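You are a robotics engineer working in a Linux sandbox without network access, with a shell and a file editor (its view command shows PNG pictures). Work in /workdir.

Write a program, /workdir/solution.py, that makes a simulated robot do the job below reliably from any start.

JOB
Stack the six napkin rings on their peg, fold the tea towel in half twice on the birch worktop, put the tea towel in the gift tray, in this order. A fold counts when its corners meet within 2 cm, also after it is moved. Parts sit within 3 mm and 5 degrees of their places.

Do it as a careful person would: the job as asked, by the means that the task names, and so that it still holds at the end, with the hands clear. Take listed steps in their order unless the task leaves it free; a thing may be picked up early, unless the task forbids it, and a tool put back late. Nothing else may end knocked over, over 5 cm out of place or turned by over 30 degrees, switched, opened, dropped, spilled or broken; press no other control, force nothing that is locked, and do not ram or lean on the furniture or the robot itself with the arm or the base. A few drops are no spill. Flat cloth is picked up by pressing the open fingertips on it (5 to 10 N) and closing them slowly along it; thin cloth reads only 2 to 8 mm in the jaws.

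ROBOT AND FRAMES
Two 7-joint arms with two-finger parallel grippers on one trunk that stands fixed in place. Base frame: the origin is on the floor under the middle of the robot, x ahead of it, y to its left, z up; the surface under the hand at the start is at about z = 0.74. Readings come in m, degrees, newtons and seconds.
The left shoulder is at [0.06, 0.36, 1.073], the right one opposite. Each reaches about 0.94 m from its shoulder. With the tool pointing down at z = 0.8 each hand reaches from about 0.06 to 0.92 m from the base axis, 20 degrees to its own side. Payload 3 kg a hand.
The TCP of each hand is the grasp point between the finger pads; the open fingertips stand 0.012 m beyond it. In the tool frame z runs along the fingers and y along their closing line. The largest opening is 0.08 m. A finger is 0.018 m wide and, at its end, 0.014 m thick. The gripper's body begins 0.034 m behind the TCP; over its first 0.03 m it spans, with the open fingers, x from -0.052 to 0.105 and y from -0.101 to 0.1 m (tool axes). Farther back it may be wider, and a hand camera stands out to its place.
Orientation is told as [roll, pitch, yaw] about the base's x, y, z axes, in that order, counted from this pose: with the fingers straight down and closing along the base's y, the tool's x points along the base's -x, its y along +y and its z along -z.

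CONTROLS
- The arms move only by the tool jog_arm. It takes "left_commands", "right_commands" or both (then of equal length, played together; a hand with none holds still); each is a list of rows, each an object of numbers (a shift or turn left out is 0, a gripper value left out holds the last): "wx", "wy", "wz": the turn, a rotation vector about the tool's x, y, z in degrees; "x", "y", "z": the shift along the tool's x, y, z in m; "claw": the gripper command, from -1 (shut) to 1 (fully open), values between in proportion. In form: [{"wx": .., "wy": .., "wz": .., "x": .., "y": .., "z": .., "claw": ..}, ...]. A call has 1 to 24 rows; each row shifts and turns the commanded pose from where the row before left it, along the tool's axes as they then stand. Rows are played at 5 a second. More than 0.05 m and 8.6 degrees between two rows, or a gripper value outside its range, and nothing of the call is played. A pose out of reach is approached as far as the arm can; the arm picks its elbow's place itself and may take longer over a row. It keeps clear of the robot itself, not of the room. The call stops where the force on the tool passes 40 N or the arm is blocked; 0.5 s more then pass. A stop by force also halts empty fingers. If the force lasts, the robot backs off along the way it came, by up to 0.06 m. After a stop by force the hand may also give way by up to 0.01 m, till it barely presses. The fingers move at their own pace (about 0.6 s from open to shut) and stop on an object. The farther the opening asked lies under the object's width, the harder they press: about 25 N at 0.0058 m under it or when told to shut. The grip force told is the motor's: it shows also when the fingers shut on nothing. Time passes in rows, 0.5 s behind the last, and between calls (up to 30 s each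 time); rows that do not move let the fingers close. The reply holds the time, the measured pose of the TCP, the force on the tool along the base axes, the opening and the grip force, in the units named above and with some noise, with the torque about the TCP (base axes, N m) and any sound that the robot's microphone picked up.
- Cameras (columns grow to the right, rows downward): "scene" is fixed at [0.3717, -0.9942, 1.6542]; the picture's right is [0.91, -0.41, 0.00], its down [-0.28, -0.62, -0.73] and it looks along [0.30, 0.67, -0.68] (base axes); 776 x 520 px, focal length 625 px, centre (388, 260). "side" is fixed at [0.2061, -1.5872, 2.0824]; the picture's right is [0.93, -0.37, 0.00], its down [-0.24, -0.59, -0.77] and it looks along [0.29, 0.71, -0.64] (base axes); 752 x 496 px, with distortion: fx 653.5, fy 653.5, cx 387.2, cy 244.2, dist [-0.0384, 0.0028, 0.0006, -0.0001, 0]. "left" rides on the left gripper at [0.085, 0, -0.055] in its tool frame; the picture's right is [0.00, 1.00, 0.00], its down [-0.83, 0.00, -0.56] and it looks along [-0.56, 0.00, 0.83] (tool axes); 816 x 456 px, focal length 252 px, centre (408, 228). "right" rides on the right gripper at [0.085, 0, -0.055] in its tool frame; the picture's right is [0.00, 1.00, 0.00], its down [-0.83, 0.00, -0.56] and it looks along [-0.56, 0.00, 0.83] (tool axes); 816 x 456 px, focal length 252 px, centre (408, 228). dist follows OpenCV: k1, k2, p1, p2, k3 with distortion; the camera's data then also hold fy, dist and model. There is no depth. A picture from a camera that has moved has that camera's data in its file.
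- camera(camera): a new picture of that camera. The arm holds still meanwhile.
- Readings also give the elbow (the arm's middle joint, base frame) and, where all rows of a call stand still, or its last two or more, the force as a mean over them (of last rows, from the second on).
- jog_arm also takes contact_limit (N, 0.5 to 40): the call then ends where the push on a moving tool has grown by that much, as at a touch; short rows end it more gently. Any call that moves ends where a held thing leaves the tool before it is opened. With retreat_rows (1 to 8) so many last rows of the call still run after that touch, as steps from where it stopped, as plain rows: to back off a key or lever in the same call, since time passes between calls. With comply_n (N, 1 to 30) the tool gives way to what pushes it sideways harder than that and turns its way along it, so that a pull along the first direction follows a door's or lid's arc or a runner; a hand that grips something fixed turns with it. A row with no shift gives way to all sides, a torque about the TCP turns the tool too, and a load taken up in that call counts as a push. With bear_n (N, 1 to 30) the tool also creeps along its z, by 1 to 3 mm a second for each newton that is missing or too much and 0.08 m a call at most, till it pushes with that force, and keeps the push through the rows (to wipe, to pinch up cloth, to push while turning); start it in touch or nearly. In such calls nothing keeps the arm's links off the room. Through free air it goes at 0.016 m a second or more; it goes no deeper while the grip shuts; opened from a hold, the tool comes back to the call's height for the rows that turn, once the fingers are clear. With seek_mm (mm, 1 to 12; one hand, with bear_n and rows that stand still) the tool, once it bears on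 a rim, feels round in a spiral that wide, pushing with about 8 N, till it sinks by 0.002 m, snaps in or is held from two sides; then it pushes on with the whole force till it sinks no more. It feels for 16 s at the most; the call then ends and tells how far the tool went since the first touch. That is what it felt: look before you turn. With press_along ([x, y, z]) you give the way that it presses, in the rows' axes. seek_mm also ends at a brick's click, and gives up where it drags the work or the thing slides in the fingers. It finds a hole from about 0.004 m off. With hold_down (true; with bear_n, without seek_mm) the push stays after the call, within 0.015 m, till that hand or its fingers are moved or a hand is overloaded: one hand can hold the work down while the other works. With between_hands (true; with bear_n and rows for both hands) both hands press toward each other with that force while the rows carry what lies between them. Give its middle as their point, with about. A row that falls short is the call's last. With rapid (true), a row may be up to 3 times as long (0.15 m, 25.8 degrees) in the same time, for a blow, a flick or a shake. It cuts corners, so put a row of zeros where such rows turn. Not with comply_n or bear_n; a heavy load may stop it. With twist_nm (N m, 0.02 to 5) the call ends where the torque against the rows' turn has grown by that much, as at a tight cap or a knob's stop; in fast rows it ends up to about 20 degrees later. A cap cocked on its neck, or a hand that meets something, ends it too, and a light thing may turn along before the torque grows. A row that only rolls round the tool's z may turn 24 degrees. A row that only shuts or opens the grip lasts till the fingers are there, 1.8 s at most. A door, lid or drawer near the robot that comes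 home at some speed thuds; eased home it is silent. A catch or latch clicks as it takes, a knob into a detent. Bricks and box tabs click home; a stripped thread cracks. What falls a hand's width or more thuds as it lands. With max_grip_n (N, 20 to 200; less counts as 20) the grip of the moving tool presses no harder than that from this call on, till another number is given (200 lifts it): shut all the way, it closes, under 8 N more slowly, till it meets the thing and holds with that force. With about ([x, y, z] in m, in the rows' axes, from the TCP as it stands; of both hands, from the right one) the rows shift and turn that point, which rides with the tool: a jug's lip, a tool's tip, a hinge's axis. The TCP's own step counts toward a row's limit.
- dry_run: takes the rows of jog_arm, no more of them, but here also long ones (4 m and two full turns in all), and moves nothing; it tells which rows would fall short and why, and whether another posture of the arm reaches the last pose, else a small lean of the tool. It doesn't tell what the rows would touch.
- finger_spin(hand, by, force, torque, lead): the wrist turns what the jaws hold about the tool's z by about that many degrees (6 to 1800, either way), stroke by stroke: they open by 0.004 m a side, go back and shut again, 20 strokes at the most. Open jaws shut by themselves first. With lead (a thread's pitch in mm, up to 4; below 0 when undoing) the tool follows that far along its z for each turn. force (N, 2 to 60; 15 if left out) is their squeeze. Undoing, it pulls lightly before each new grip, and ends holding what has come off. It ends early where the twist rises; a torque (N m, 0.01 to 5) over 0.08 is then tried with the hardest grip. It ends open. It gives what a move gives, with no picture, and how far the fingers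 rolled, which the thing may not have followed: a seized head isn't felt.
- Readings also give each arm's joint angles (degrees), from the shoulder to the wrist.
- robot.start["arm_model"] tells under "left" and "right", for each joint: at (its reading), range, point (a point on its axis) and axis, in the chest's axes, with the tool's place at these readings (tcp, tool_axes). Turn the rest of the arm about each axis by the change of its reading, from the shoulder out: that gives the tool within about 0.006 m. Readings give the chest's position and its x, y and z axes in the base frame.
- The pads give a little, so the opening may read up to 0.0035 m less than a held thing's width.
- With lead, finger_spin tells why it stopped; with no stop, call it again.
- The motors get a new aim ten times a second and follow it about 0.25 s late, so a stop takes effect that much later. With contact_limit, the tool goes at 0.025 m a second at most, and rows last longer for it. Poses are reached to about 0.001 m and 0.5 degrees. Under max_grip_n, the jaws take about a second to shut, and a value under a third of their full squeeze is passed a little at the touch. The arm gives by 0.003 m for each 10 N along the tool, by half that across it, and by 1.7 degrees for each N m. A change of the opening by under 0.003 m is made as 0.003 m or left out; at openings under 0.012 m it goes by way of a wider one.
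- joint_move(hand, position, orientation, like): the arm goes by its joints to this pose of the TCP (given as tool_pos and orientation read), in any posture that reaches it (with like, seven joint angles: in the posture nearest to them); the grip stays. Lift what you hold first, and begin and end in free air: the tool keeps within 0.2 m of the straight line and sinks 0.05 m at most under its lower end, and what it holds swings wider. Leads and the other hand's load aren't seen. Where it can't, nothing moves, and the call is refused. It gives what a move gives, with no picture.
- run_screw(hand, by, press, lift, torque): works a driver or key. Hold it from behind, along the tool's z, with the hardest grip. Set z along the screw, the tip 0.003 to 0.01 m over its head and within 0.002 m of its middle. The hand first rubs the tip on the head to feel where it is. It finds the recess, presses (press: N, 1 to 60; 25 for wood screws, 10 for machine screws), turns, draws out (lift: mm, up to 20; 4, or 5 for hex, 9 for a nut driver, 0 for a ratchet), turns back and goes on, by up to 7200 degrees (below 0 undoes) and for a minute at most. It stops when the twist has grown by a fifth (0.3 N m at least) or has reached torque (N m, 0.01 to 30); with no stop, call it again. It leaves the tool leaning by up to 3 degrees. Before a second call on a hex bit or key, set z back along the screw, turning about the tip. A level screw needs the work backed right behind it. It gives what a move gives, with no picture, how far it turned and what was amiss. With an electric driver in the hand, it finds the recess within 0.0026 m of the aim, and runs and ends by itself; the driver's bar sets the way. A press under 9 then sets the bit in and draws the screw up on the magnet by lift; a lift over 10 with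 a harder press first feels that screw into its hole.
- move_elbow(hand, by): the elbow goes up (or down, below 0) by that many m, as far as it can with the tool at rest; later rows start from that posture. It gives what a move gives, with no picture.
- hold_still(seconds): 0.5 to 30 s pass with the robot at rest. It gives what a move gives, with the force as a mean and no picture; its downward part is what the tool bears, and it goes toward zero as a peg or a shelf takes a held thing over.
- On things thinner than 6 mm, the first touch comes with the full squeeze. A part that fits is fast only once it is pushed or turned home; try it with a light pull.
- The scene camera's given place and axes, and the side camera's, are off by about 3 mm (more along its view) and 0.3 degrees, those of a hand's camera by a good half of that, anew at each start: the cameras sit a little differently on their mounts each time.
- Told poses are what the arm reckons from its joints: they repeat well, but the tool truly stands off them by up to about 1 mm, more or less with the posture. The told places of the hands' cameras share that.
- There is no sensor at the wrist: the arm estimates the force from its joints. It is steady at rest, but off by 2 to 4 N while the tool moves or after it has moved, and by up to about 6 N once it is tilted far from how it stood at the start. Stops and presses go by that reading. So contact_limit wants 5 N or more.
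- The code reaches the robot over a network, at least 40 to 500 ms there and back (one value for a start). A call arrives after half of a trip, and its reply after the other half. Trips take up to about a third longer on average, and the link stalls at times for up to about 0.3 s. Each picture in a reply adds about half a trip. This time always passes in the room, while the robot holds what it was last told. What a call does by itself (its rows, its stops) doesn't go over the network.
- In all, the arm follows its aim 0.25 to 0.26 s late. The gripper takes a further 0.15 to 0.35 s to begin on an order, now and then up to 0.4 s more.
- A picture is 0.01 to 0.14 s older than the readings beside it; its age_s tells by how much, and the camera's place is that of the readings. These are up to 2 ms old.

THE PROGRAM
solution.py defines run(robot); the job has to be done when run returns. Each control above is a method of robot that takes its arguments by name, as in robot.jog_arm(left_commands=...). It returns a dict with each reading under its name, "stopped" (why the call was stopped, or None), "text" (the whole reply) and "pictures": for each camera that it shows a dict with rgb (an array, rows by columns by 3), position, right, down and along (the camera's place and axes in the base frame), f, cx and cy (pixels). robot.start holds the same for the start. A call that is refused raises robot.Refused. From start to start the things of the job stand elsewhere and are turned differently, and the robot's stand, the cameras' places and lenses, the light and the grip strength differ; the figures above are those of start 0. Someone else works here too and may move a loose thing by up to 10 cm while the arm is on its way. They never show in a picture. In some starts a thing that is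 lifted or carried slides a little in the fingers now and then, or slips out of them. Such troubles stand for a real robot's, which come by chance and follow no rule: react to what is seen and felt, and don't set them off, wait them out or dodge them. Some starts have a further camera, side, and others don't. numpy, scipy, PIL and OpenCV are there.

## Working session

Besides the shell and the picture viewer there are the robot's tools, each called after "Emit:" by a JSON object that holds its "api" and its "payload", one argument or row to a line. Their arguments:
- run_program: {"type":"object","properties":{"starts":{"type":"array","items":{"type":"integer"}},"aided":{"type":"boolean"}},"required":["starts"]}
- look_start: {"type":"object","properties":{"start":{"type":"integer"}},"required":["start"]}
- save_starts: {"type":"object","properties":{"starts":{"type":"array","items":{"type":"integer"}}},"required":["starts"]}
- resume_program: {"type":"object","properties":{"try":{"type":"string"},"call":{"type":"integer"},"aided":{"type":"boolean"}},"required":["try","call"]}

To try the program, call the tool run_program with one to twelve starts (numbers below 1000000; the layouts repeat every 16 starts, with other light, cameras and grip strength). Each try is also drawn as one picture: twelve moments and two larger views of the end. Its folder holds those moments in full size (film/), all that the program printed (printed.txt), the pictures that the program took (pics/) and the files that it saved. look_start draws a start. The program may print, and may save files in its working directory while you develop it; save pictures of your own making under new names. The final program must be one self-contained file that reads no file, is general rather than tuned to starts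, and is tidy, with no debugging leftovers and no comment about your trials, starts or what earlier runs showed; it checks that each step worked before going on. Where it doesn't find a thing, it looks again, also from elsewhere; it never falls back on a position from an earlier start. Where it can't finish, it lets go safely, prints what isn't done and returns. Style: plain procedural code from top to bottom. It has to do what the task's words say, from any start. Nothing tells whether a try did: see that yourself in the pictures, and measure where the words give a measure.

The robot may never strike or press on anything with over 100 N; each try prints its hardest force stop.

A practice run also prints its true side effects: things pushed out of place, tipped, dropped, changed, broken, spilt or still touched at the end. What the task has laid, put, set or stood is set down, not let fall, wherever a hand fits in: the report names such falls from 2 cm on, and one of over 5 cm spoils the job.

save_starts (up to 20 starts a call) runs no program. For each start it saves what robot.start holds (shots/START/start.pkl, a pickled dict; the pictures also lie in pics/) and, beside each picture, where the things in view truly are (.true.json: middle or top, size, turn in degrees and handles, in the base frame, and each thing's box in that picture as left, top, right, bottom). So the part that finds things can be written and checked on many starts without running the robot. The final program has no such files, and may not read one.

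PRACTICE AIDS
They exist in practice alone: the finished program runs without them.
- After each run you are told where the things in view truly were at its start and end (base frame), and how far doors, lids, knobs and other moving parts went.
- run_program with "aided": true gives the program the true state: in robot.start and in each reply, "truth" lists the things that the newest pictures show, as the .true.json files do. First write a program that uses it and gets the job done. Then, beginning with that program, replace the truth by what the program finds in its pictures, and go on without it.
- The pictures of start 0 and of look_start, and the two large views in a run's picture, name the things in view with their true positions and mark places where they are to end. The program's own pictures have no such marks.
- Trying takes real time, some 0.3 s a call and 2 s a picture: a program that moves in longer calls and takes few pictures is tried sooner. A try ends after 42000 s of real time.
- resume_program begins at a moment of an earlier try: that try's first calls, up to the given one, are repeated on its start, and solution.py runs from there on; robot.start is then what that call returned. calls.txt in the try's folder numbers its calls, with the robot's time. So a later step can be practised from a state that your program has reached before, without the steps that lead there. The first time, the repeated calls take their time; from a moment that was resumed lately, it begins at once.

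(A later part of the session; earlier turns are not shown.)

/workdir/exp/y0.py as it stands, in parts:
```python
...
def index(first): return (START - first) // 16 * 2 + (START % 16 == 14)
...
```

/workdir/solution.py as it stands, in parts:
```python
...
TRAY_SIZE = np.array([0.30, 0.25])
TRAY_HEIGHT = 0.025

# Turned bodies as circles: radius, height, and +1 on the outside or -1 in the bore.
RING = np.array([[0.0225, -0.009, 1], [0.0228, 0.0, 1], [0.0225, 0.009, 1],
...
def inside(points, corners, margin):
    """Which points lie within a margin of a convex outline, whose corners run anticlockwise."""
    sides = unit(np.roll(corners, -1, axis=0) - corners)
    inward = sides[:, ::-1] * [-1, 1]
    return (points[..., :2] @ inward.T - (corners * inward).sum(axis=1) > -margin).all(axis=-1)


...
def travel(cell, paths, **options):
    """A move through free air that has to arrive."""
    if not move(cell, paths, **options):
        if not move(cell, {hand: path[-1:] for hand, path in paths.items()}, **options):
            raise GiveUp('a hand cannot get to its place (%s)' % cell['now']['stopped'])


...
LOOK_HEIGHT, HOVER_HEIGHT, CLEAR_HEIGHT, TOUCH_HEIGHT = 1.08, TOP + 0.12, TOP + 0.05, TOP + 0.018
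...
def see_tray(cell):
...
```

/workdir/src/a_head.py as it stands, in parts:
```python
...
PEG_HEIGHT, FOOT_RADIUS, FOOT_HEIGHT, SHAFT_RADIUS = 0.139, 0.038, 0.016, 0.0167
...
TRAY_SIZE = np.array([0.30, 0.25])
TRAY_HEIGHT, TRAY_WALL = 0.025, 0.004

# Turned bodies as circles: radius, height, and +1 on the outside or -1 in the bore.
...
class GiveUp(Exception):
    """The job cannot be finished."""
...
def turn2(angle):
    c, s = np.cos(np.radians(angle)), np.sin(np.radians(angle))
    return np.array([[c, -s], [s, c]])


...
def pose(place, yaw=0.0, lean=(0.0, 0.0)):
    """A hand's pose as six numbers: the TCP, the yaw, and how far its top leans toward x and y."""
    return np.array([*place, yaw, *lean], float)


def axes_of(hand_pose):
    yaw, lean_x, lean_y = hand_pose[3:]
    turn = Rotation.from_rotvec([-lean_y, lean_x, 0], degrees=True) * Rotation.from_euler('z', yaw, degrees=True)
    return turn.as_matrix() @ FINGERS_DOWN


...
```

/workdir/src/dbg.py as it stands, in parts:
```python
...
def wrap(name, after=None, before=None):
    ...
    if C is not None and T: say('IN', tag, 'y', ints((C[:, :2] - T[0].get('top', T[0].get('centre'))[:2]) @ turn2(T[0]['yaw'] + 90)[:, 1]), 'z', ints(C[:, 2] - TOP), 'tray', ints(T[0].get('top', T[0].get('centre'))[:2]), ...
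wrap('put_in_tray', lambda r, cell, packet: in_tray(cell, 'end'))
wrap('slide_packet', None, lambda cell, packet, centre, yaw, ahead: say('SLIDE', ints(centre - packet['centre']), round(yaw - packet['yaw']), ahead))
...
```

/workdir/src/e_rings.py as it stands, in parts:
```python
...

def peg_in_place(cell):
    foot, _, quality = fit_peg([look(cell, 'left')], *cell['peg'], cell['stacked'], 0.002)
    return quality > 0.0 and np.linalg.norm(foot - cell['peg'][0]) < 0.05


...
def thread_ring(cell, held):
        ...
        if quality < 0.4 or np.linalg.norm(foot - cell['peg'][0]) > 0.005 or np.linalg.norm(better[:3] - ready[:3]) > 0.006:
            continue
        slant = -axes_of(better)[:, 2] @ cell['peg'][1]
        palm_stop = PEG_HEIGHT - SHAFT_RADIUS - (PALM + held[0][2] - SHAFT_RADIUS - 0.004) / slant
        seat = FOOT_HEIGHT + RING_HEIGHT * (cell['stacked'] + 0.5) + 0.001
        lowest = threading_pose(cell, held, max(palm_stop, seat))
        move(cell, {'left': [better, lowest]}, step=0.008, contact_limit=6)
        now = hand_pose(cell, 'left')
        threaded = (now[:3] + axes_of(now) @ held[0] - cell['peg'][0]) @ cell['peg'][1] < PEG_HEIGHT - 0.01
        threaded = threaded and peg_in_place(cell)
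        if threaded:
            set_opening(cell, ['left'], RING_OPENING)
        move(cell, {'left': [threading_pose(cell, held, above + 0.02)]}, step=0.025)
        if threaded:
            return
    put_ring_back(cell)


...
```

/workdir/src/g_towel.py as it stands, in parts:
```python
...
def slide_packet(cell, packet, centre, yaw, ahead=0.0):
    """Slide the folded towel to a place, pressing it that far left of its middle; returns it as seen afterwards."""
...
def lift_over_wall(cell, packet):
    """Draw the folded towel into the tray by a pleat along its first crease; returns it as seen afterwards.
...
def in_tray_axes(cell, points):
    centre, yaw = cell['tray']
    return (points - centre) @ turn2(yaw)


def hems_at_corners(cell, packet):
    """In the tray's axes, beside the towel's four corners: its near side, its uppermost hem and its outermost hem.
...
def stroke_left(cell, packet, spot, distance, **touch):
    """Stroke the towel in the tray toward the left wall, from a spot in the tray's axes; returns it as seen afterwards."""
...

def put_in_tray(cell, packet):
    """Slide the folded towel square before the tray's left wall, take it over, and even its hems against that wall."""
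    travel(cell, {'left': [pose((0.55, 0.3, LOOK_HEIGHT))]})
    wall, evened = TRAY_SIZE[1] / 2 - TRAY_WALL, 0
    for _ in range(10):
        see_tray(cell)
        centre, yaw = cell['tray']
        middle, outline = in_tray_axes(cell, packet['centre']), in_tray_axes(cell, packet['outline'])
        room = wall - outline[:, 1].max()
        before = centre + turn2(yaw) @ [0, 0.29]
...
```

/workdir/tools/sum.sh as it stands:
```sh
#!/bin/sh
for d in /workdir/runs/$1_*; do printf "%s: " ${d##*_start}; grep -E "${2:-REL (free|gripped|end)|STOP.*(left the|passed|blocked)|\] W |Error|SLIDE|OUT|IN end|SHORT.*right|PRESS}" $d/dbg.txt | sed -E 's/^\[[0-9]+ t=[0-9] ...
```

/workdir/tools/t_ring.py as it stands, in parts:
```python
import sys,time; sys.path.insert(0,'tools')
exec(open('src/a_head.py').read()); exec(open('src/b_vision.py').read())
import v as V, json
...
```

```bash
cd /workdir && python3 - <<'EOF'
def sub(f,a,b):
    s=open('src/'+f).read(); assert s.count(a)==1,(f,a,s.count(a)); open('src/'+f,'w').write(s.replace(a,b))
sub('e_rings.py',"""def peg_in_place(cell):
    foot""",'''def peg_in_place(cell):
    """Whether a new view shows the peg where it was measured."""
    foot''')
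sub('e_rings.py',"quality > 0.0 and np.linalg.norm(foot - cell['peg'][0]) < 0.05","quality > 0.55 and np.linalg.norm(foot - cell['peg'][0]) < 0.006")
sub('e_rings.py',"""        threaded = (now[:3] + axes_of(now) @ held[0] - cell['peg'][0]) @ cell['peg'][1] < PEG_HEIGHT - 0.01
        threaded = threaded and peg_in_place(cell)
""","""        height = (now[:3] + axes_of(now) @ held[0] - cell['peg'][0]) @ cell['peg'][1]
        threaded = height < PEG_HEIGHT - 0.01 and peg_in_place(cell)
""")
sub('a_head.py',"TRAY_HEIGHT, TRAY_WALL = 0.025, 0.004\n","TRAY_HEIGHT = 0.025\nTRAY_INSIDE = TRAY_SIZE / 2 - 0.004      # from the tray's middle to its walls\n")
s=open('src/g_towel.py').read()
i=s.index('def put_in_tray(')
s=s[:i]+'''def lies_in_tray(cell, packet):
    """Whether all of the towel is seen within the tray's rim, allowing for the height of its crease."""
    return (np.abs(in_tray_axes(cell, packet['outline'])) < TRAY_INSIDE + [0.008, 0.014]).all()


def put_in_tray(cell, packet):
    """Slide the folded towel square before the tray's left wall and take it over; returns it as seen inside."""
    travel(cell, {'left': [pose((0.55, 0.3, LOOK_HEIGHT))]})
    for _ in range(9):
        see_tray(cell)
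        centre, yaw = cell['tray']
        before = centre + turn2(yaw) @ [0, 0.29]
        across, along = in_tray_axes(cell, packet['centre'])
        hems = in_tray_axes(cell, packet['outline'])[:, 1].max()
        if along > TRAY_INSIDE[1]:
            if np.linalg.norm(packet['centre'] - before) > 0.02 or abs(packet['yaw'] - yaw) > 4:
                packet = slide_packet(cell, packet, before, yaw, 0.07 * (along < 0.215))
            else:
                packet = lift_over_wall(cell, packet)
        elif hems < TRAY_INSIDE[1] - 0.012:
            packet = stroke_left(cell, packet, (across, hems - 0.055), TRAY_INSIDE[1] - 0.003 - hems)
        elif lies_in_tray(cell, packet):
            return packet
        else:
            packet = slide_packet(cell, packet, centre, yaw, -0.07 * (along > 0.035))
    raise GiveUp('the towel cannot be brought wholly inside the tray')


def even_hems(cell, packet):
    """Stroke the upper layers at the corners up to the tray's wall, which stops the lower ones where they stick out."""
    near, uppermost, outermost = hems_at_corners(cell, packet)
    for _ in range(2):
        if outermost - uppermost < 0.008:
            break
        packet = stroke_left(cell, packet, (near + 0.035, uppermost - 0.024), TRAY_INSIDE[1] + 0.002 - uppermost,
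                             width=0.0, force=2.5, step=0.005)
        see_tray(cell)
        near, uppermost, outermost = hems_at_corners(cell, packet)
    if abs(outermost - uppermost) > 0.018 or not lies_in_tray(cell, packet):
        raise GiveUp('the towel does not lie in the tray with its corners together')


'''
open('src/g_towel.py','w').write(s)
sub('z_run.py',"        put_in_tray(cell, packet)\n","        even_hems(cell, put_in_tray(cell, packet))\n")
sub('dbg.py',"wrap('put_in_tray', lambda","wrap('even_hems', lambda")
EOF
./build.sh dbg; python3 -m pyflakes solution.py 2>/dev/null | head; sed -i 's/|SLIDE|OUT|IN end|SHORT.\*right|PRESS}/|SLIDE|STROKE|HEMS|REL hems|OUT|IN end|PRESS}/' tools/sum.sh; cat tools/sum.sh | head -2 | cut -c1-200
```

```text
1515 solution.py
#!/bin/sh
for d in /workdir/runs/$1_*; do printf "%s: " ${d##*_start}; grep -E "${2:-REL (free|gripped|end)|STOP.*(left the|passed|blocked)|\] W |Error|SLIDE|STROKE|HEMS|REL hems|OUT|IN end|PRESS}" $d/dbg.txt |
```

Emit:
{"api": "run_program", "payload": {
  "starts": [1472,1474,1475,1476,1478,1479,1481,1482,1483,1484,1485,1486],
  "aided": true
}}

```text
start 1472: the program ran to its end; ended at 496 s after 267 calls; force stops 0; side effects: none; picture: runs/059_start1472/film.png
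truly, at the start (base frame, m): napkin ring middle [0.39, 0.337, 0.757], turned 148.0 degrees; napkin ring middle [0.395, 0.437, 0.754], turned 158.0 degrees; napkin ring middle [0.504, 0.313, 0.758], turned -130.0 degrees; napkin ring middle [0.493, 0.432, 0.758], turned 113.0 degrees; napkin ring middle [0.608, 0.268, 0.757], turned 7.0 degrees; napkin ring middle [0.564, 0.432, 0.758], turned -92.0 degrees; tea towel middle [0.677, 0.07, 0.741], its own corners [[0.897, 0.261, 0.741], [0.569, 0.333, 0.75], [0.465, -0.113, 0.741], [0.792, -0.187, 0.741]], 100% lying open; birch worktop top [0.748, -0.01, 0.74], turned -90.0 degrees; gift tray top [0.568, -0.409, 0.744], turned -91.0 degrees; ring board middle [0.553, 0.355, 0.744], turned -90.0 degrees; wooden peg middle [0.67, 0.355, 0.818], turned -90.0 degrees; gift tray middle [0.568, -0.409, 0.752], turned -91.0 degrees
truly, at the end (base frame, m): napkin ring middle [0.67, 0.356, 0.846], turned 149.0 degrees; napkin ring middle [0.67, 0.356, 0.864], turned -124.0 degrees; napkin ring middle [0.669, 0.355, 0.792], turned -169.0 degrees; napkin ring middle [0.668, 0.357, 0.828], turned 82.0 degrees; napkin ring middle [0.669, 0.355, 0.81], turned -40.0 degrees; napkin ring middle [0.67, 0.357, 0.774], turned -99.0 degrees; tea towel middle [0.554, -0.403, 0.749], its own corners [[0.49, -0.288, 0.745], [0.49, -0.288, 0.749], [0.479, -0.291, 0.748], [0.481, -0.288, 0.747]], 26% lying open; birch worktop top [0.748, -0.01, 0.74], turned -90.0 degrees; gift tray top [0.568, -0.409, 0.744], turned -91.0 degrees; wooden peg middle [0.669, 0.356, 0.818], turned -90.0 degrees; ring board middle [0.553, 0.355, 0.744], turned -90.0 degrees; gift tray middle [0.568, -0.409, 0.752], turned -91.0 degrees
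truly, parts that move: pink box inner wall turns from 90 (shut) to 0 (open) degrees: 0 at the start, 0 to 0 on the way, 0 at the end; pink box right front ear turns from 90 (shut) to 0 (open) degrees: -0 at the start, -0 to -0 on the way, -0 at the end; pink box wall top turns from 90 (shut) to 0 (open) degrees: -0 at the start, -0 to -0 on the way, -0 at the end
Done: the rings are on the peg and the folded towel lies in the tray.

start 1474: the program ran to its end; ended at 398 s after 250 calls; force stops 0; side effects: none; picture: runs/059_start1474/film.png
truly, at the start (base frame, m): napkin ring middle [0.29, 0.265, 0.757], turned 12.0 degrees; napkin ring middle [0.484, 0.213, 0.756], turned -96.0 degrees; napkin ring middle [0.41, 0.219, 0.757], turned 134.0 degrees; napkin ring middle [0.358, 0.365, 0.758], turned -51.0 degrees; napkin ring middle [0.546, 0.211, 0.755], turned 87.0 degrees; napkin ring middle [0.484, 0.363, 0.758], turned -107.0 degrees; tea towel middle [0.603, 0.044, 0.742], its own corners [[0.751, 0.294, 0.741], [0.417, 0.26, 0.75], [0.458, -0.196, 0.741], [0.793, -0.165, 0.741]], 100% lying open; birch worktop top [0.648, -0.06, 0.74], turned -90.0 degrees; gift tray top [0.512, -0.494, 0.744], turned -91.0 degrees; wooden peg middle [0.57, 0.303, 0.819], turned -90.0 degrees; ring board middle [0.453, 0.305, 0.744], turned -90.0 degrees
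truly, at the end (base frame, m): napkin ring middle [0.57, 0.304, 0.864], turned 12.0 degrees; napkin ring middle [0.569, 0.304, 0.846], turned -98.0 degrees; napkin ring middle [0.57, 0.303, 0.792], turned -141.0 degrees; napkin ring middle [0.57, 0.303, 0.828], turned -122.0 degrees; napkin ring middle [0.569, 0.303, 0.81], turned 87.0 degrees; napkin ring middle [0.569, 0.303, 0.774], turned -99.0 degrees; tea towel middle [0.518, -0.503, 0.751], its own corners [[0.448, -0.393, 0.745], [0.454, -0.391, 0.75], [0.442, -0.387, 0.748], [0.439, -0.395, 0.746]], 25% lying open; birch worktop top [0.648, -0.06, 0.74], turned -90.0 degrees; gift tray top [0.512, -0.494, 0.744], turned -91.0 degrees; wooden peg middle [0.57, 0.303, 0.818], turned -90.0 degrees; ring board middle [0.453, 0.305, 0.744], turned -90.0 degrees; gift tray middle [0.512, -0.494, 0.752], turned -91.0 degrees
truly, parts that move: pink box inner wall turns from 90 (shut) to 0 (open) degrees: 0 at the start, 0 to 0 on the way, 0 at the end; pink box wall top turns from 90 (shut) to 0 (open) degrees: -0 at the start, -0 to -0 on the way, -0 at the end; pink box right front ear turns from 90 (shut) to 0 (open) degrees: -0 at the start, -0 to -0 on the way, -0 at the end
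Done: the rings are on the peg and the folded towel lies in the tray.

start 1475: the program ran to its end; ended at 388 s after 248 calls; force stops 0; side effects: none; picture: runs/059_start1475/film.png
truly, at the start (base frame, m): napkin ring middle [0.427, 0.313, 0.758], turned 89.0 degrees; napkin ring middle [0.413, 0.426, 0.758], turned -155.0 degrees; napkin ring middle [0.504, 0.313, 0.758], turned -130.0 degrees; napkin ring middle [0.504, 0.397, 0.758], turned -60.0 degrees; napkin ring middle [0.576, 0.329, 0.759], turned 26.0 degrees; napkin ring middle [0.621, 0.438, 0.757], turned -83.0 degrees; tea towel middle [0.707, 0.111, 0.742], its own corners [[0.919, 0.31, 0.741], [0.589, 0.371, 0.75], [0.501, -0.08, 0.741], [0.832, -0.143, 0.741]], 100% lying open; birch worktop top [0.748, -0.01, 0.74], turned -90.0 degrees; gift tray top [0.612, -0.445, 0.744], turned -95.0 degrees; wooden peg middle [0.636, 0.339, 0.82], turned -84.0 degrees; ring board middle [0.553, 0.355, 0.744], turned -90.0 degrees
truly, at the end (base frame, m): napkin ring middle [0.637, 0.34, 0.846], turned 43.0 degrees; napkin ring middle [0.635, 0.34, 0.864], turned 155.0 degrees; napkin ring middle [0.636, 0.339, 0.81], turned -130.0 degrees; napkin ring middle [0.637, 0.339, 0.828], turned -120.0 degrees; napkin ring middle [0.636, 0.339, 0.774], turned -11.0 degrees; napkin ring middle [0.637, 0.338, 0.792], turned 18.0 degrees; tea towel middle [0.625, -0.443, 0.749], its own corners [[0.591, -0.321, 0.745], [0.583, -0.321, 0.751], [0.575, -0.32, 0.748], [0.572, -0.32, 0.746]], 27% lying open; birch worktop top [0.748, -0.01, 0.74], turned -90.0 degrees; gift tray top [0.612, -0.444, 0.744], turned -95.0 degrees; wooden peg middle [0.636, 0.339, 0.818], turned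 -83.0 degrees; ring board middle [0.553, 0.355, 0.744], turned -90.0 degrees; gift tray middle [0.612, -0.444, 0.752], turned -95.0 degrees
truly, parts that move: pink box inner wall turns from 90 (shut) to 0 (open) degrees: 0 at the start, 0 to 0 on the way, 0 at the end; pink box wall top turns from 90 (shut) to 0 (open) degrees: -0 at the start, -0 to -0 on the way, -0 at the end; pink box right front ear turns from 90 (shut) to 0 (open) degrees: -0 at the start, -0 to -0 on the way, -0 at the end
Done: the rings are on the peg and the folded towel lies in the tray.

start 1476: the program ran to its end; ended at 440 s after 259 calls; force stops 0; side effects: none; picture: runs/059_start1476/film.png
truly, at the start (base frame, m): napkin ring middle [0.356, 0.382, 0.758], turned 85.0 degrees; napkin ring middle [0.375, 0.461, 0.758], turned -79.0 degrees; napkin ring middle [0.453, 0.389, 0.758], turned 52.0 degrees; napkin ring middle [0.452, 0.468, 0.758], turned 40.0 degrees; napkin ring middle [0.519, 0.308, 0.755], turned -48.0 degrees; napkin ring middle [0.389, 0.31, 0.754], turned -151.0 degrees; tea towel middle [0.645, 0.144, 0.742], its own corners [[0.82, 0.376, 0.741], [0.484, 0.38, 0.75], [0.475, -0.079, 0.741], [0.811, -0.085, 0.741]], 100% lying open; birch worktop top [0.698, 0.04, 0.74], turned -90.0 degrees; gift tray top [0.581, -0.399, 0.744], turned -83.0 degrees; ring board middle [0.503, 0.405, 0.744], turned -90.0 degrees; wooden peg middle [0.619, 0.398, 0.819], turned -94.0 degrees
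truly, at the end (base frame, m): napkin ring middle [0.618, 0.398, 0.864], turned 44.0 degrees; napkin ring middle [0.618, 0.398, 0.846], turned 1.0 degrees; napkin ring middle [0.617, 0.398, 0.774], turned -11.0 degrees; napkin ring middle [0.617, 0.397, 0.792], turned -15.0 degrees; napkin ring middle [0.617, 0.399, 0.81], turned -47.0 degrees; napkin ring middle [0.617, 0.399, 0.828], turned -49.0 degrees; tea towel middle [0.578, -0.391, 0.75], its own corners [[0.498, -0.287, 0.745], [0.496, -0.288, 0.75], [0.486, -0.291, 0.747], [0.487, -0.29, 0.746]], 26% lying open; birch worktop top [0.698, 0.04, 0.74], turned -90.0 degrees; gift tray top [0.581, -0.398, 0.744], turned -83.0 degrees; wooden peg middle [0.617, 0.398, 0.818], turned -94.0 degrees; ring board middle [0.503, 0.405, 0.744], turned -90.0 degrees; gift tray middle [0.581, -0.398, 0.752], turned -83.0 degrees
truly, parts that move: pink box inner wall turns from 90 (shut) to 0 (open) degrees: 0 at the start, 0 to 0 on the way, 0 at the end; pink box wall top turns from 90 (shut) to 0 (open) degrees: -0 at the start, -0 to -0 on the way, -0 at the end; pink box right front ear turns from 90 (shut) to 0 (open) degrees: -0 at the start, -0 to -0 on the way, -0 at the end
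Done: the rings are on the peg and the folded towel lies in the tray.

start 1478: the program ran to its end; ended at 449 s after 241 calls; force stops 0; side effects: none; picture: runs/059_start1478/film.png
truly, at the start (base frame, m): napkin ring middle [0.326, 0.388, 0.758], turned 89.0 degrees; napkin ring middle [0.305, 0.479, 0.758], turned -91.0 degrees; napkin ring middle [0.404, 0.413, 0.758], turned -130.0 degrees; napkin ring middle [0.374, 0.515, 0.758], turned 131.0 degrees; napkin ring middle [0.517, 0.366, 0.756], turned 34.0 degrees; napkin ring middle [0.457, 0.527, 0.758], turned -139.0 degrees; tea towel middle [0.563, 0.186, 0.742], its own corners [[0.786, 0.374, 0.741], [0.46, 0.452, 0.75], [0.348, 0.006, 0.741], [0.675, -0.074, 0.741]], 100% lying open; birch worktop top [0.648, 0.09, 0.74], turned -90.0 degrees; gift tray top [0.474, -0.325, 0.744], turned -83.0 degrees; wooden peg middle [0.57, 0.455, 0.818], turned -90.0 degrees; ring board middle [0.453, 0.455, 0.744], turned -90.0 degrees
truly, at the end (base frame, m): napkin ring middle [0.571, 0.456, 0.846], turned 80.0 degrees; napkin ring middle [0.571, 0.455, 0.864], turned -153.0 degrees; napkin ring middle [0.572, 0.455, 0.792], turned 166.0 degrees; napkin ring middle [0.571, 0.456, 0.828], turned 57.0 degrees; napkin ring middle [0.571, 0.455, 0.81], turned -28.0 degrees; napkin ring middle [0.57, 0.455, 0.774], turned -138.0 degrees; tea towel middle [0.468, -0.334, 0.75], its own corners [[0.373, -0.241, 0.745], [0.382, -0.245, 0.75], [0.364, -0.252, 0.748], [0.361, -0.247, 0.746]], 25% lying open; birch worktop top [0.648, 0.09, 0.74], turned -90.0 degrees; gift tray top [0.474, -0.325, 0.744], turned -83.0 degrees; wooden peg middle [0.571, 0.455, 0.818], turned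 -90.0 degrees; gift tray middle [0.474, -0.325, 0.752], turned -83.0 degrees; ring board middle [0.455, 0.454, 0.744], turned -90.0 degrees
truly, parts that move: pink box inner wall turns from 90 (shut) to 0 (open) degrees: 0 at the start, 0 to 0 on the way, 0 at the end; pink box right front ear turns from 90 (shut) to 0 (open) degrees: -0 at the start, -0 to -0 on the way, -0 at the end; pink box wall top turns from 90 (shut) to 0 (open) degrees: -0 at the start, -0 to -0 on the way, -0 at the end
Done: the rings are on the peg and the folded towel lies in the tray.

start 1479: the program ran to its end; ended at 413 s after 236 calls; force stops 0; side effects: none; picture: runs/059_start1479/film.png
truly, at the start (base frame, m): napkin ring middle [0.359, 0.253, 0.758], turned -152.0 degrees; napkin ring middle [0.354, 0.367, 0.758], turned 29.0 degrees; napkin ring middle [0.454, 0.263, 0.758], turned -130.0 degrees; napkin ring middle [0.454, 0.347, 0.758], turned -61.0 degrees; napkin ring middle [0.579, 0.218, 0.757], turned -15.0 degrees; napkin ring middle [0.598, 0.392, 0.756], turned -46.0 degrees; tea towel middle [0.646, 0.064, 0.742], its own corners [[0.816, 0.3, 0.741], [0.48, 0.297, 0.75], [0.481, -0.163, 0.741], [0.817, -0.161, 0.741]], 100% lying open; birch worktop top [0.698, -0.06, 0.74], turned -90.0 degrees; gift tray top [0.504, -0.473, 0.744], turned -101.0 degrees; wooden peg middle [0.614, 0.282, 0.82], turned -97.0 degrees; ring board middle [0.503, 0.305, 0.744], turned -90.0 degrees
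truly, at the end (base frame, m): napkin ring middle [0.616, 0.282, 0.846], turned -60.0 degrees; napkin ring middle [0.614, 0.282, 0.864], turned 29.0 degrees; napkin ring middle [0.615, 0.282, 0.792], turned -49.0 degrees; napkin ring middle [0.614, 0.283, 0.81], turned -109.0 degrees; napkin ring middle [0.614, 0.283, 0.828], turned -14.0 degrees; napkin ring middle [0.615, 0.283, 0.774], turned 42.0 degrees; tea towel middle [0.508, -0.476, 0.754], its own corners [[0.442, -0.371, 0.745], [0.45, -0.359, 0.747], [0.438, -0.362, 0.745], [0.43, -0.383, 0.747]], 24% lying open; birch worktop top [0.698, -0.06, 0.74], turned -90.0 degrees; gift tray top [0.504, -0.473, 0.744], turned -101.0 degrees; wooden peg middle [0.615, 0.283, 0.818], turned -97.0 degrees; ring board middle [0.503, 0.305, 0.744], turned -90.0 degrees; gift tray middle [0.504, -0.473, 0.752], turned -101.0 degrees
truly, parts that move: pink box inner wall turns from 90 (shut) to 0 (open) degrees: 0 at the start, 0 to 0 on the way, 0 at the end
Done: the rings are on the peg and the folded towel lies in the tray.

start 1481: the program ran to its end; ended at 544 s after 278 calls; force stops 0; side effects: none; picture: runs/059_start1481/film.png
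truly, at the start (base frame, m): napkin ring middle [0.656, 0.45, 0.754], turned -15.0 degrees; napkin ring middle [0.384, 0.433, 0.754], turned -39.0 degrees; napkin ring middle [0.414, 0.361, 0.758], turned -98.0 degrees; napkin ring middle [0.541, 0.346, 0.758], turned 7.0 degrees; napkin ring middle [0.407, 0.272, 0.756], turned 164.0 degrees; napkin ring middle [0.508, 0.265, 0.756], turned 85.0 degrees; tea towel middle [0.65, 0.077, 0.741], its own corners [[0.841, 0.295, 0.741], [0.506, 0.323, 0.75], [0.465, -0.134, 0.741], [0.8, -0.163, 0.741]], 100% lying open; birch worktop top [0.748, -0.01, 0.74], turned -90.0 degrees; gift tray top [0.538, -0.429, 0.744], turned -99.0 degrees; ring board middle [0.553, 0.355, 0.744], turned -90.0 degrees; wooden peg middle [0.67, 0.355, 0.818], turned -90.0 degrees
truly, at the end (base frame, m): napkin ring middle [0.669, 0.355, 0.774], turned 94.0 degrees; napkin ring middle [0.669, 0.355, 0.864], turned 17.0 degrees; napkin ring middle [0.668, 0.356, 0.828], turned -178.0 degrees; napkin ring middle [0.67, 0.356, 0.792], turned -13.0 degrees; napkin ring middle [0.669, 0.355, 0.846], turned -99.0 degrees; napkin ring middle [0.668, 0.356, 0.81], turned 80.0 degrees; tea towel middle [0.536, -0.421, 0.75], its own corners [[0.493, -0.299, 0.745], [0.495, -0.299, 0.753], [0.483, -0.298, 0.752], [0.482, -0.297, 0.748]], 26% lying open; birch worktop top [0.748, -0.01, 0.74], turned -90.0 degrees; gift tray top [0.538, -0.428, 0.744], turned -99.0 degrees; wooden peg middle [0.669, 0.355, 0.818], turned -90.0 degrees; ring board middle [0.553, 0.355, 0.744], turned -90.0 degrees; gift tray middle [0.538, -0.428, 0.752], turned -99.0 degrees
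truly, parts that move: pink box inner wall turns from 90 (shut) to 0 (open) degrees: 0 at the start, 0 to 0 on the way, 0 at the end; pink box right front ear turns from 90 (shut) to 0 (open) degrees: -0 at the start, -0 to -0 on the way, -0 at the end; pink box wall top turns from 90 (shut) to 0 (open) degrees: -0 at the start, -0 to -0 on the way, -0 at the end
Done: the rings are on the peg and the folded towel lies in the tray.

start 1482: the program ran to its end; ended at 478 s after 240 calls; force stops 0; side effects: none; picture: runs/059_start1482/film.png
truly, at the start (base frame, m): napkin ring middle [0.302, 0.423, 0.758], turned 164.0 degrees; napkin ring middle [0.28, 0.53, 0.754], turned 173.0 degrees; napkin ring middle [0.397, 0.393, 0.758], turned -40.0 degrees; napkin ring middle [0.404, 0.497, 0.758], turned -60.0 degrees; napkin ring middle [0.469, 0.359, 0.754], turned -175.0 degrees; napkin ring middle [0.483, 0.531, 0.758], turned 170.0 degrees; tea towel middle [0.664, 0.173, 0.741], its own corners [[0.82, 0.418, 0.741], [0.485, 0.395, 0.752], [0.512, -0.063, 0.741], [0.845, -0.042, 0.747]], 100% lying open; birch worktop top [0.648, 0.09, 0.74], turned -90.0 degrees; gift tray top [0.5, -0.345, 0.744], turned -96.0 degrees; wooden peg middle [0.57, 0.455, 0.818], turned -90.0 degrees; ring board middle [0.453, 0.455, 0.744], turned -90.0 degrees; card leaflet middle [0.942, 0.09, 0.873], turned -90.0 degrees
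truly, at the end (base frame, m): napkin ring middle [0.57, 0.455, 0.846], turned 154.0 degrees; napkin ring middle [0.569, 0.455, 0.864], turned -178.0 degrees; napkin ring middle [0.569, 0.456, 0.828], turned -110.0 degrees; napkin ring middle [0.571, 0.455, 0.81], turned -54.0 degrees; napkin ring middle [0.57, 0.456, 0.792], turned 114.0 degrees; napkin ring middle [0.569, 0.455, 0.774], turned 169.0 degrees; tea towel middle [0.498, -0.336, 0.749], its own corners [[0.441, -0.217, 0.745], [0.441, -0.217, 0.752], [0.434, -0.218, 0.75], [0.433, -0.217, 0.749]], 26% lying open; birch worktop top [0.648, 0.09, 0.74], turned -90.0 degrees; gift tray top [0.5, -0.344, 0.744], turned -96.0 degrees; wooden peg middle [0.57, 0.455, 0.818], turned -90.0 degrees; gift tray middle [0.5, -0.344, 0.752], turned -96.0 degrees; ring board middle [0.453, 0.455, 0.744], turned -90.0 degrees
truly, parts that move: pink box inner wall turns from 90 (shut) to 0 (open) degrees: 0 at the start, 0 to 0 on the way, 0 at the end; pink box right front ear turns from 90 (shut) to 0 (open) degrees: -0 at the start, -0 to -0 on the way, -0 at the end; pink box wall top turns from 90 (shut) to 0 (open) degrees: -0 at the start, -0 to -0 on the way, -0 at the end
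Done: the rings are on the peg and the folded towel lies in the tray.

start 1483: the program ran to its end; ended at 417 s after 247 calls; force stops 0; side effects: none; picture: runs/059_start1483/film.png
truly, at the start (base frame, m): napkin ring middle [0.39, 0.25, 0.757], turned -177.0 degrees; napkin ring middle [0.388, 0.387, 0.754], turned 5.0 degrees; napkin ring middle [0.503, 0.22, 0.757], turned -115.0 degrees; napkin ring middle [0.451, 0.359, 0.758], turned 85.0 degrees; napkin ring middle [0.596, 0.216, 0.757], turned 147.0 degrees; napkin ring middle [0.617, 0.394, 0.755], turned -157.0 degrees; tea towel middle [0.705, 0.051, 0.742], its own corners [[0.899, 0.267, 0.741], [0.565, 0.299, 0.75], [0.517, -0.157, 0.741], [0.851, -0.191, 0.741]], 100% lying open; birch worktop top [0.748, -0.06, 0.74], turned -90.0 degrees; gift tray top [0.559, -0.47, 0.744], turned -84.0 degrees; wooden peg middle [0.664, 0.285, 0.82], turned -91.0 degrees; ring board middle [0.553, 0.305, 0.744], turned -90.0 degrees
truly, at the end (base frame, m): napkin ring middle [0.663, 0.286, 0.846], turned -177.0 degrees; napkin ring middle [0.663, 0.286, 0.864], turned 3.0 degrees; napkin ring middle [0.663, 0.285, 0.792], turned -38.0 degrees; napkin ring middle [0.663, 0.287, 0.828], turned 49.0 degrees; napkin ring middle [0.663, 0.286, 0.81], turned 144.0 degrees; napkin ring middle [0.663, 0.285, 0.774], turned 118.0 degrees; tea towel middle [0.543, -0.46, 0.749], its own corners [[0.465, -0.357, 0.745], [0.456, -0.358, 0.751], [0.451, -0.361, 0.749], [0.454, -0.358, 0.748]], 26% lying open; birch worktop top [0.748, -0.06, 0.74], turned -90.0 degrees; gift tray top [0.559, -0.469, 0.744], turned -85.0 degrees; wooden peg middle [0.663, 0.286, 0.818], turned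 -91.0 degrees; ring board middle [0.553, 0.305, 0.744], turned -90.0 degrees; gift tray middle [0.559, -0.469, 0.752], turned -85.0 degrees
truly, parts that move: pink box inner wall turns from 90 (shut) to 0 (open) degrees: 0 at the start, 0 to 0 on the way, 0 at the end; pink box right front ear turns from 90 (shut) to 0 (open) degrees: -0 at the start, -0 to -0 on the way, -0 at the end; pink box wall top turns from 90 (shut) to 0 (open) degrees: -0 at the start, -0 to -0 on the way, -0 at the end
Done: the rings are on the peg and the folded towel lies in the tray.

start 1484: the program ran to its end; ended at 527 s after 252 calls; force stops 0; side effects: none; picture: runs/059_start1484/film.png
truly, at the start (base frame, m): napkin ring middle [0.355, 0.416, 0.758], turned -118.0 degrees; napkin ring middle [0.354, 0.53, 0.756], turned -72.0 degrees; napkin ring middle [0.454, 0.413, 0.758], turned -130.0 degrees; napkin ring middle [0.43, 0.545, 0.755], turned -129.0 degrees; napkin ring middle [0.532, 0.413, 0.758], turned 10.0 degrees; napkin ring middle [0.563, 0.548, 0.755], turned 91.0 degrees; tea towel middle [0.687, 0.198, 0.741], its own corners [[0.912, 0.383, 0.741], [0.585, 0.464, 0.75], [0.469, 0.022, 0.741], [0.795, -0.063, 0.741]], 100% lying open; birch worktop top [0.698, 0.09, 0.74], turned -90.0 degrees; gift tray top [0.518, -0.337, 0.744], turned -98.0 degrees; ring board middle [0.503, 0.455, 0.744], turned -90.0 degrees; wooden peg middle [0.647, 0.46, 0.819], turned -117.0 degrees
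truly, at the end (base frame, m): napkin ring middle [0.651, 0.46, 0.846], turned -161.0 degrees; napkin ring middle [0.651, 0.46, 0.864], turned -10.0 degrees; napkin ring middle [0.65, 0.46, 0.81], turned 171.0 degrees; napkin ring middle [0.65, 0.46, 0.828], turned 163.0 degrees; napkin ring middle [0.65, 0.46, 0.792], turned -27.0 degrees; napkin ring middle [0.651, 0.46, 0.774], turned -179.0 degrees; tea towel middle [0.515, -0.342, 0.751], its own corners [[0.445, -0.232, 0.745], [0.452, -0.234, 0.75], [0.436, -0.235, 0.748], [0.435, -0.237, 0.747]], 25% lying open; birch worktop top [0.698, 0.09, 0.74], turned -90.0 degrees; gift tray top [0.518, -0.336, 0.744], turned -98.0 degrees; wooden peg middle [0.65, 0.46, 0.818], turned -117.0 degrees; gift tray middle [0.518, -0.336, 0.752], turned -98.0 degrees; ring board middle [0.507, 0.455, 0.744], turned -90.0 degrees
truly, parts that move: pink box inner wall turns from 90 (shut) to 0 (open) degrees: 0 at the start, 0 to 0 on the way, 0 at the end; pink box right front ear turns from 90 (shut) to 0 (open) degrees: -0 at the start, -0 to -0 on the way, -0 at the end; pink box wall top turns from 90 (shut) to 0 (open) degrees: -0 at the start, -0 to -0 on the way, -0 at the end
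Done: the rings are on the peg and the folded towel lies in the tray.

start 1485: the program ran to its end; ended at 502 s after 250 calls; force stops 0; side effects: none; picture: runs/059_start1485/film.png
truly, at the start (base frame, m): napkin ring middle [0.426, 0.313, 0.758], turned 90.0 degrees; napkin ring middle [0.426, 0.397, 0.758], turned 160.0 degrees; napkin ring middle [0.516, 0.284, 0.759], turned -46.0 degrees; napkin ring middle [0.499, 0.43, 0.758], turned 19.0 degrees; napkin ring middle [0.611, 0.267, 0.756], turned -160.0 degrees; napkin ring middle [0.582, 0.397, 0.758], turned 80.0 degrees; tea towel middle [0.646, 0.073, 0.741], its own corners [[0.867, 0.263, 0.741], [0.539, 0.338, 0.75], [0.433, -0.109, 0.741], [0.761, -0.186, 0.741]], 100% lying open; birch worktop top [0.748, -0.01, 0.74], turned -90.0 degrees; gift tray top [0.535, -0.429, 0.744], turned -84.0 degrees; wooden peg middle [0.67, 0.355, 0.818], turned -90.0 degrees; ring board middle [0.553, 0.355, 0.744], turned -90.0 degrees
truly, at the end (base frame, m): napkin ring middle [0.668, 0.355, 0.864], turned 90.0 degrees; napkin ring middle [0.67, 0.355, 0.846], turned 100.0 degrees; napkin ring middle [0.669, 0.355, 0.828], turned -136.0 degrees; napkin ring middle [0.669, 0.355, 0.81], turned -20.0 degrees; napkin ring middle [0.669, 0.356, 0.792], turned 141.0 degrees; napkin ring middle [0.67, 0.355, 0.774], turned 92.0 degrees; tea towel middle [0.535, -0.436, 0.752], its own corners [[0.433, -0.358, 0.745], [0.434, -0.35, 0.75], [0.424, -0.359, 0.748], [0.423, -0.368, 0.746]], 25% lying open; birch worktop top [0.748, -0.01, 0.74], turned -90.0 degrees; gift tray top [0.535, -0.429, 0.744], turned -84.0 degrees; wooden peg middle [0.67, 0.355, 0.818], turned -90.0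 degrees; ring board middle [0.553, 0.355, 0.744], turned -90.0 degrees; gift tray middle [0.535, -0.429, 0.752], turned -84.0 degrees
truly, parts that move: pink box inner wall turns from 90 (shut) to 0 (open) degrees: 0 at the start, 0 to 0 on the way, 0 at the end; pink box right front ear turns from 90 (shut) to 0 (open) degrees: -0 at the start, -0 to -0 on the way, -0 at the end; pink box wall top turns from 90 (shut) to 0 (open) degrees: -0 at the start, -0 to -0 on the way, -0 at the end
Done: the rings are on the peg and the folded towel lies in the tray.

start 1486: the program ran to its end; ended at 387 s after 239 calls; force stops 0; side effects: none; picture: runs/059_start1486/film.png
truly, at the start (base frame, m): napkin ring middle [0.381, 0.271, 0.755], turned 112.0 degrees; napkin ring middle [0.426, 0.347, 0.758], turned 160.0 degrees; napkin ring middle [0.469, 0.216, 0.755], turned 92.0 degrees; napkin ring middle [0.504, 0.347, 0.758], turned -60.0 degrees; napkin ring middle [0.581, 0.263, 0.759], turned 9.0 degrees; napkin ring middle [0.582, 0.347, 0.758], turned 80.0 degrees; tea towel middle [0.667, 0.009, 0.741], its own corners [[0.864, 0.223, 0.741], [0.53, 0.259, 0.75], [0.476, -0.197, 0.741], [0.81, -0.235, 0.741]], 100% lying open; birch worktop top [0.748, -0.06, 0.74], turned -90.0 degrees; gift tray top [0.567, -0.487, 0.744], turned -85.0 degrees; wooden peg middle [0.67, 0.305, 0.818], turned -90.0 degrees; ring board middle [0.553, 0.305, 0.744], turned -90.0 degrees
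truly, at the end (base frame, m): napkin ring middle [0.67, 0.306, 0.864], turned 113.0 degrees; napkin ring middle [0.669, 0.305, 0.846], turned 110.0 degrees; napkin ring middle [0.67, 0.306, 0.828], turned 166.0 degrees; napkin ring middle [0.669, 0.306, 0.81], turned -120.0 degrees; napkin ring middle [0.67, 0.306, 0.774], turned -7.0 degrees; napkin ring middle [0.669, 0.305, 0.792], turned 88.0 degrees; tea towel middle [0.562, -0.479, 0.749], its own corners [[0.491, -0.372, 0.745], [0.484, -0.373, 0.752], [0.477, -0.374, 0.748], [0.476, -0.373, 0.746]], 26% lying open; birch worktop top [0.748, -0.06, 0.74], turned -90.0 degrees; gift tray top [0.567, -0.486, 0.744], turned -85.0 degrees; wooden peg middle [0.67, 0.305, 0.818], turned -90.0 degrees; ring board middle [0.553, 0.305, 0.744], turned -90.0 degrees; gift tray middle [0.567, -0.486, 0.752], turned -85.0 degrees
truly, parts that move: pink box inner wall turns from 90 (shut) to 0 (open) degrees: 0 at the start, 0 to 0 on the way, 0 at the end; pink box right front ear turns from 90 (shut) to 0 (open) degrees: -0 at the start, -0 to -0 on the way, -0 at the end; pink box wall top turns from 90 (shut) to 0 (open) degrees: -0 at the start, -0 to -0 on the way, -0 at the end
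Done: the rings are on the peg and the folded towel lies in the tray.
```

```bash
cd /workdir && tools/sum.sh 059 | sed 's/STOP the held thing left the tool; the commanded pos/SLIP/g'; grep -c "picked None" runs/059_*/dbg.txt | sed 's/.*://' | tr '\n' ' '
```

```text
1472: free [-4 -5 4 5] [2 2 -2 -1] max 11|SLIDE [-64 -148] -6 0.0|gripped [-3 -7 4 6] [4 -1 -3 0] max 13|W 5.6|OUT [102 138]|SLIDE [-6 9] -10 -0.0|HEMS [-96 111 120] [-99 -125] [92 120]|hems [-5 -5 5 4] [5 -1 -5 0] max 14|STROKE [-61 87] 12 3|HEMS [-98 119 123] [-101 -122] [91 124]|hems [-5 -5 6 4] [1 1 -2 1] max 12|end [-5 -5 6 4] [1 1 -2 1] max 12|IN end y [120 120 116 119] z [5 9 8 7]|
1474: free [-4 -5 4 5] [-2 4 3 -6] max 15|SLIDE [-113 -229] -5 0.0|gripped [-3 -7 4 6] [-1 2 4 -4] max 15|W 7.1|OUT [108 130]|HEMS [-81 101 109] [-84 -129] [108 111]|hems [-2 -8 4 7] [-1 1 4 -4] max 16|end [-2 -8 4 7] [-1 1 4 -4] max 16|IN end y [100 102 106 98] z [5 10 8 6]|
1475: free [-5 -6 4 6] [2 2 0 -3] max 13|SLIDE [-4 -177] -12 0.0|gripped [-4 -8 5 8] [3 -1 0 -1] max 16|PRESS failed [array([ 0.6149 -0.5369  0.7671 -5.4003|W 6.7|OUT [132 124]|HEMS [-60 108 120] [-85 -124] [132 123]|hems [-10 -3 6 7] [6 -4 -4 2] max 19|STROKE [-25 84] 15 3|HEMS [-63 120 124] [-91 -124] [131 125]|hems [-11 -3 5 8] [0 0 0 0] max 19|end [-11 -3 5 8] [0 0 0 0] max 19|IN end y [121 120 120 120] z [5 11 8 6]|
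1476: SLIP|free [-6 -4 5 6] [1 5 -1 -5] max 14|SLIDE [-86 -134] 3 0.0|gripped [-5 -8 6 7] [3 -3 1 -1] max 15|W 7.8|OUT [103 133]|HEMS [-86 99 109] [-87 -133] [103 114]|hems [-7 -4 6 5] [7 -1 -6 -1] max 19|STROKE [-51 75] 24 3|HEMS [-88 121 123] [-91 -117] [103 124]|hems [-6 -4 6 5] [1 0 -1 0] max 13|end [-6 -4 6 5] [1 0 -1 0] max 13|IN end y [120 120 118 119] z [5 10 7 6]|
1478: free [-8 -5 5 6] [5 -1 -3 0] max 15|SLIDE [-192 -67] 2 0.0|SLIP|gripped [-6 -6 5 7] [6 -4 -3 1] max 15|W 7.3|OUT [102 129]|HEMS [-101 91 98] [-103 -127] [91 119]|hems [-4 -12 7 9] [5 0 -5 0] max 21|end [-4 -12 7 9] [5 0 -5 0] max 21|IN end y [96 91 86 91] z [5 10 8 6]|
1479: SLIP|free [-4 -4 4 3] [-1 9 5 -12] max 22|SLIDE [-83 -185] -18 0.0|SLIP|gripped [-2 -6 4 5] [0 6 5 -11] max 20|W 9.3|OUT [109 116]|HEMS [-88 100 104] [-89 -117] [109 113]|hems [-2 -8 3 7] [-2 11 6 -16] max 31|end [-2 -8 3 7] [-2 11 6 -16] max 31|IN end y [88 102 96 74] z [5 7 5 7]|
1481: free [-5 -6 4 6] [3 -2 -2 0] max 13|SLIDE [-55 -168] -14 0.0|gripped [-5 -7 5 7] [4 -4 -1 2] max 16|W 7.5|OUT [105 127]|STROKE [11 41] 22 0|HEMS [-82 102 117] [-87 -119] [104 118]|hems [-5 -6 5 6] [5 -7 0 2] max 16|STROKE [-47 78] 21 3|HEMS [-82 101 116] [-87 -120] [105 117]|hems [-5 -6 5 6] [5 -7 0 2] max 16|STROKE [-47 77] 22 3|HEMS [-84 121 126] [-92 -113] [105 126]|hems [-5 -7 5 6] [0 0 -1 0] max 14|end [-5 -7 5 6] [0 0 -1 0] max 14|IN end y [120 121 120 121] z [5 13 12 8]|
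1482: free [-4 -5 5 5] [0 1 -1 1] max 10|SLIDE [-101 -82] -10 0.0|SLIP|gripped [-3 -7 5 6] [2 -4 0 2] max 14|W 7.0|OUT [101 125]|HEMS [-83 102 114] [-86 -125] [101 115]|hems [-3 -4 4 4] [5 -5 -3 3] max 12|STROKE [-48 78] 21 3|HEMS [-85 119 125] [-92 -116] [100 126]|hems [-4 -4 3 4] [1 1 -1 0] max 9|end [-4 -4 3 4] [1 1 -1 0] max 9|IN end y [120 120 118 119] z [5 12 10 9]|
1483: free [-5 -5 5 7] [1 2 -1 -1] max 13|SLIDE [-108 -194] -1 0.0|gripped [-5 -6 4 7] [1 -1 -1 0] max 14|W 7.5|OUT [100 126]|HEMS [-99 99 116] [-100 -126] [91 123]|hems [-9 1 6 3] [10 -6 -6 2] max 22|STROKE [-64 75] 24 3|HEMS [-102 120 124] [-104 -115] [87 126]|hems [-9 0 6 2] [1 1 -2 1] max 15|end [-9 0 6 2] [1 1 -2 1] max 15|IN end y [120 120 117 120] z [5 11 9 8]|
1484: free [-5 -5 4 6] [2 1 0 -4] max 13|SLIDE [-74 -74] -12 0.0|SLIP|gripped [-4 -7 4 7] [4 -3 -1 0] max 14|W 7.7|OUT [100 136]|STROKE [2 30] 33 0|HEMS [-96 93 98] [-97 -116] [97 121]|hems [-3 -10 6 7] [3 2 -1 -3] max 18|end [-3 -10 6 7] [3 2 -1 -3] max 18|IN end y [93 92 89 86] z [5 10 8 7]|
1485: free [-7 -5 4 6] [-1 5 1 -6] max 16|SLIDE [-130 -160] 4 0.0|gripped [-5 -8 5 8] [0 5 1 -6] max 20|PRESS failed [array([ 0.5455 -0.5202  0.7669  6.    |W 10.0|OUT [104 128]|STROKE [0 51] 12 0|HEMS [-101 93 95] [-103 -120] [104 118]|hems [-5 -6 5 6] [0 8 0 -9] max 21|end [-5 -6 5 6] [0 8 0 -9] max 21|IN end y [81 89 81 72] z [5 10 8 6]|
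1486: free [-5 -5 4 5] [2 -1 -2 0] max 11|SLIDE [-93 -228] 1 0.0|SLIP|gripped [-6 -4 4 6] [5 -6 -1 2] max 13|W 7.0|OUT [104 128]|HEMS [-83 101 121] [-86 -127] [103 122]|hems [-9 -2 5 6] [11 -7 -4 0] max 21|STROKE [-48 77] 22 3|HEMS [-86 119 123] [-93 -116] [102 124]|hems [-9 -2 5 6] [0 0 -1 0] max 15|end [-9 -2 5 6] [0 0 -1 0] max 15|IN end y [120 120 119 121] z [5 12 8 6]|
1 0 0 0 0 0 0 0 0 0 0 0 
```

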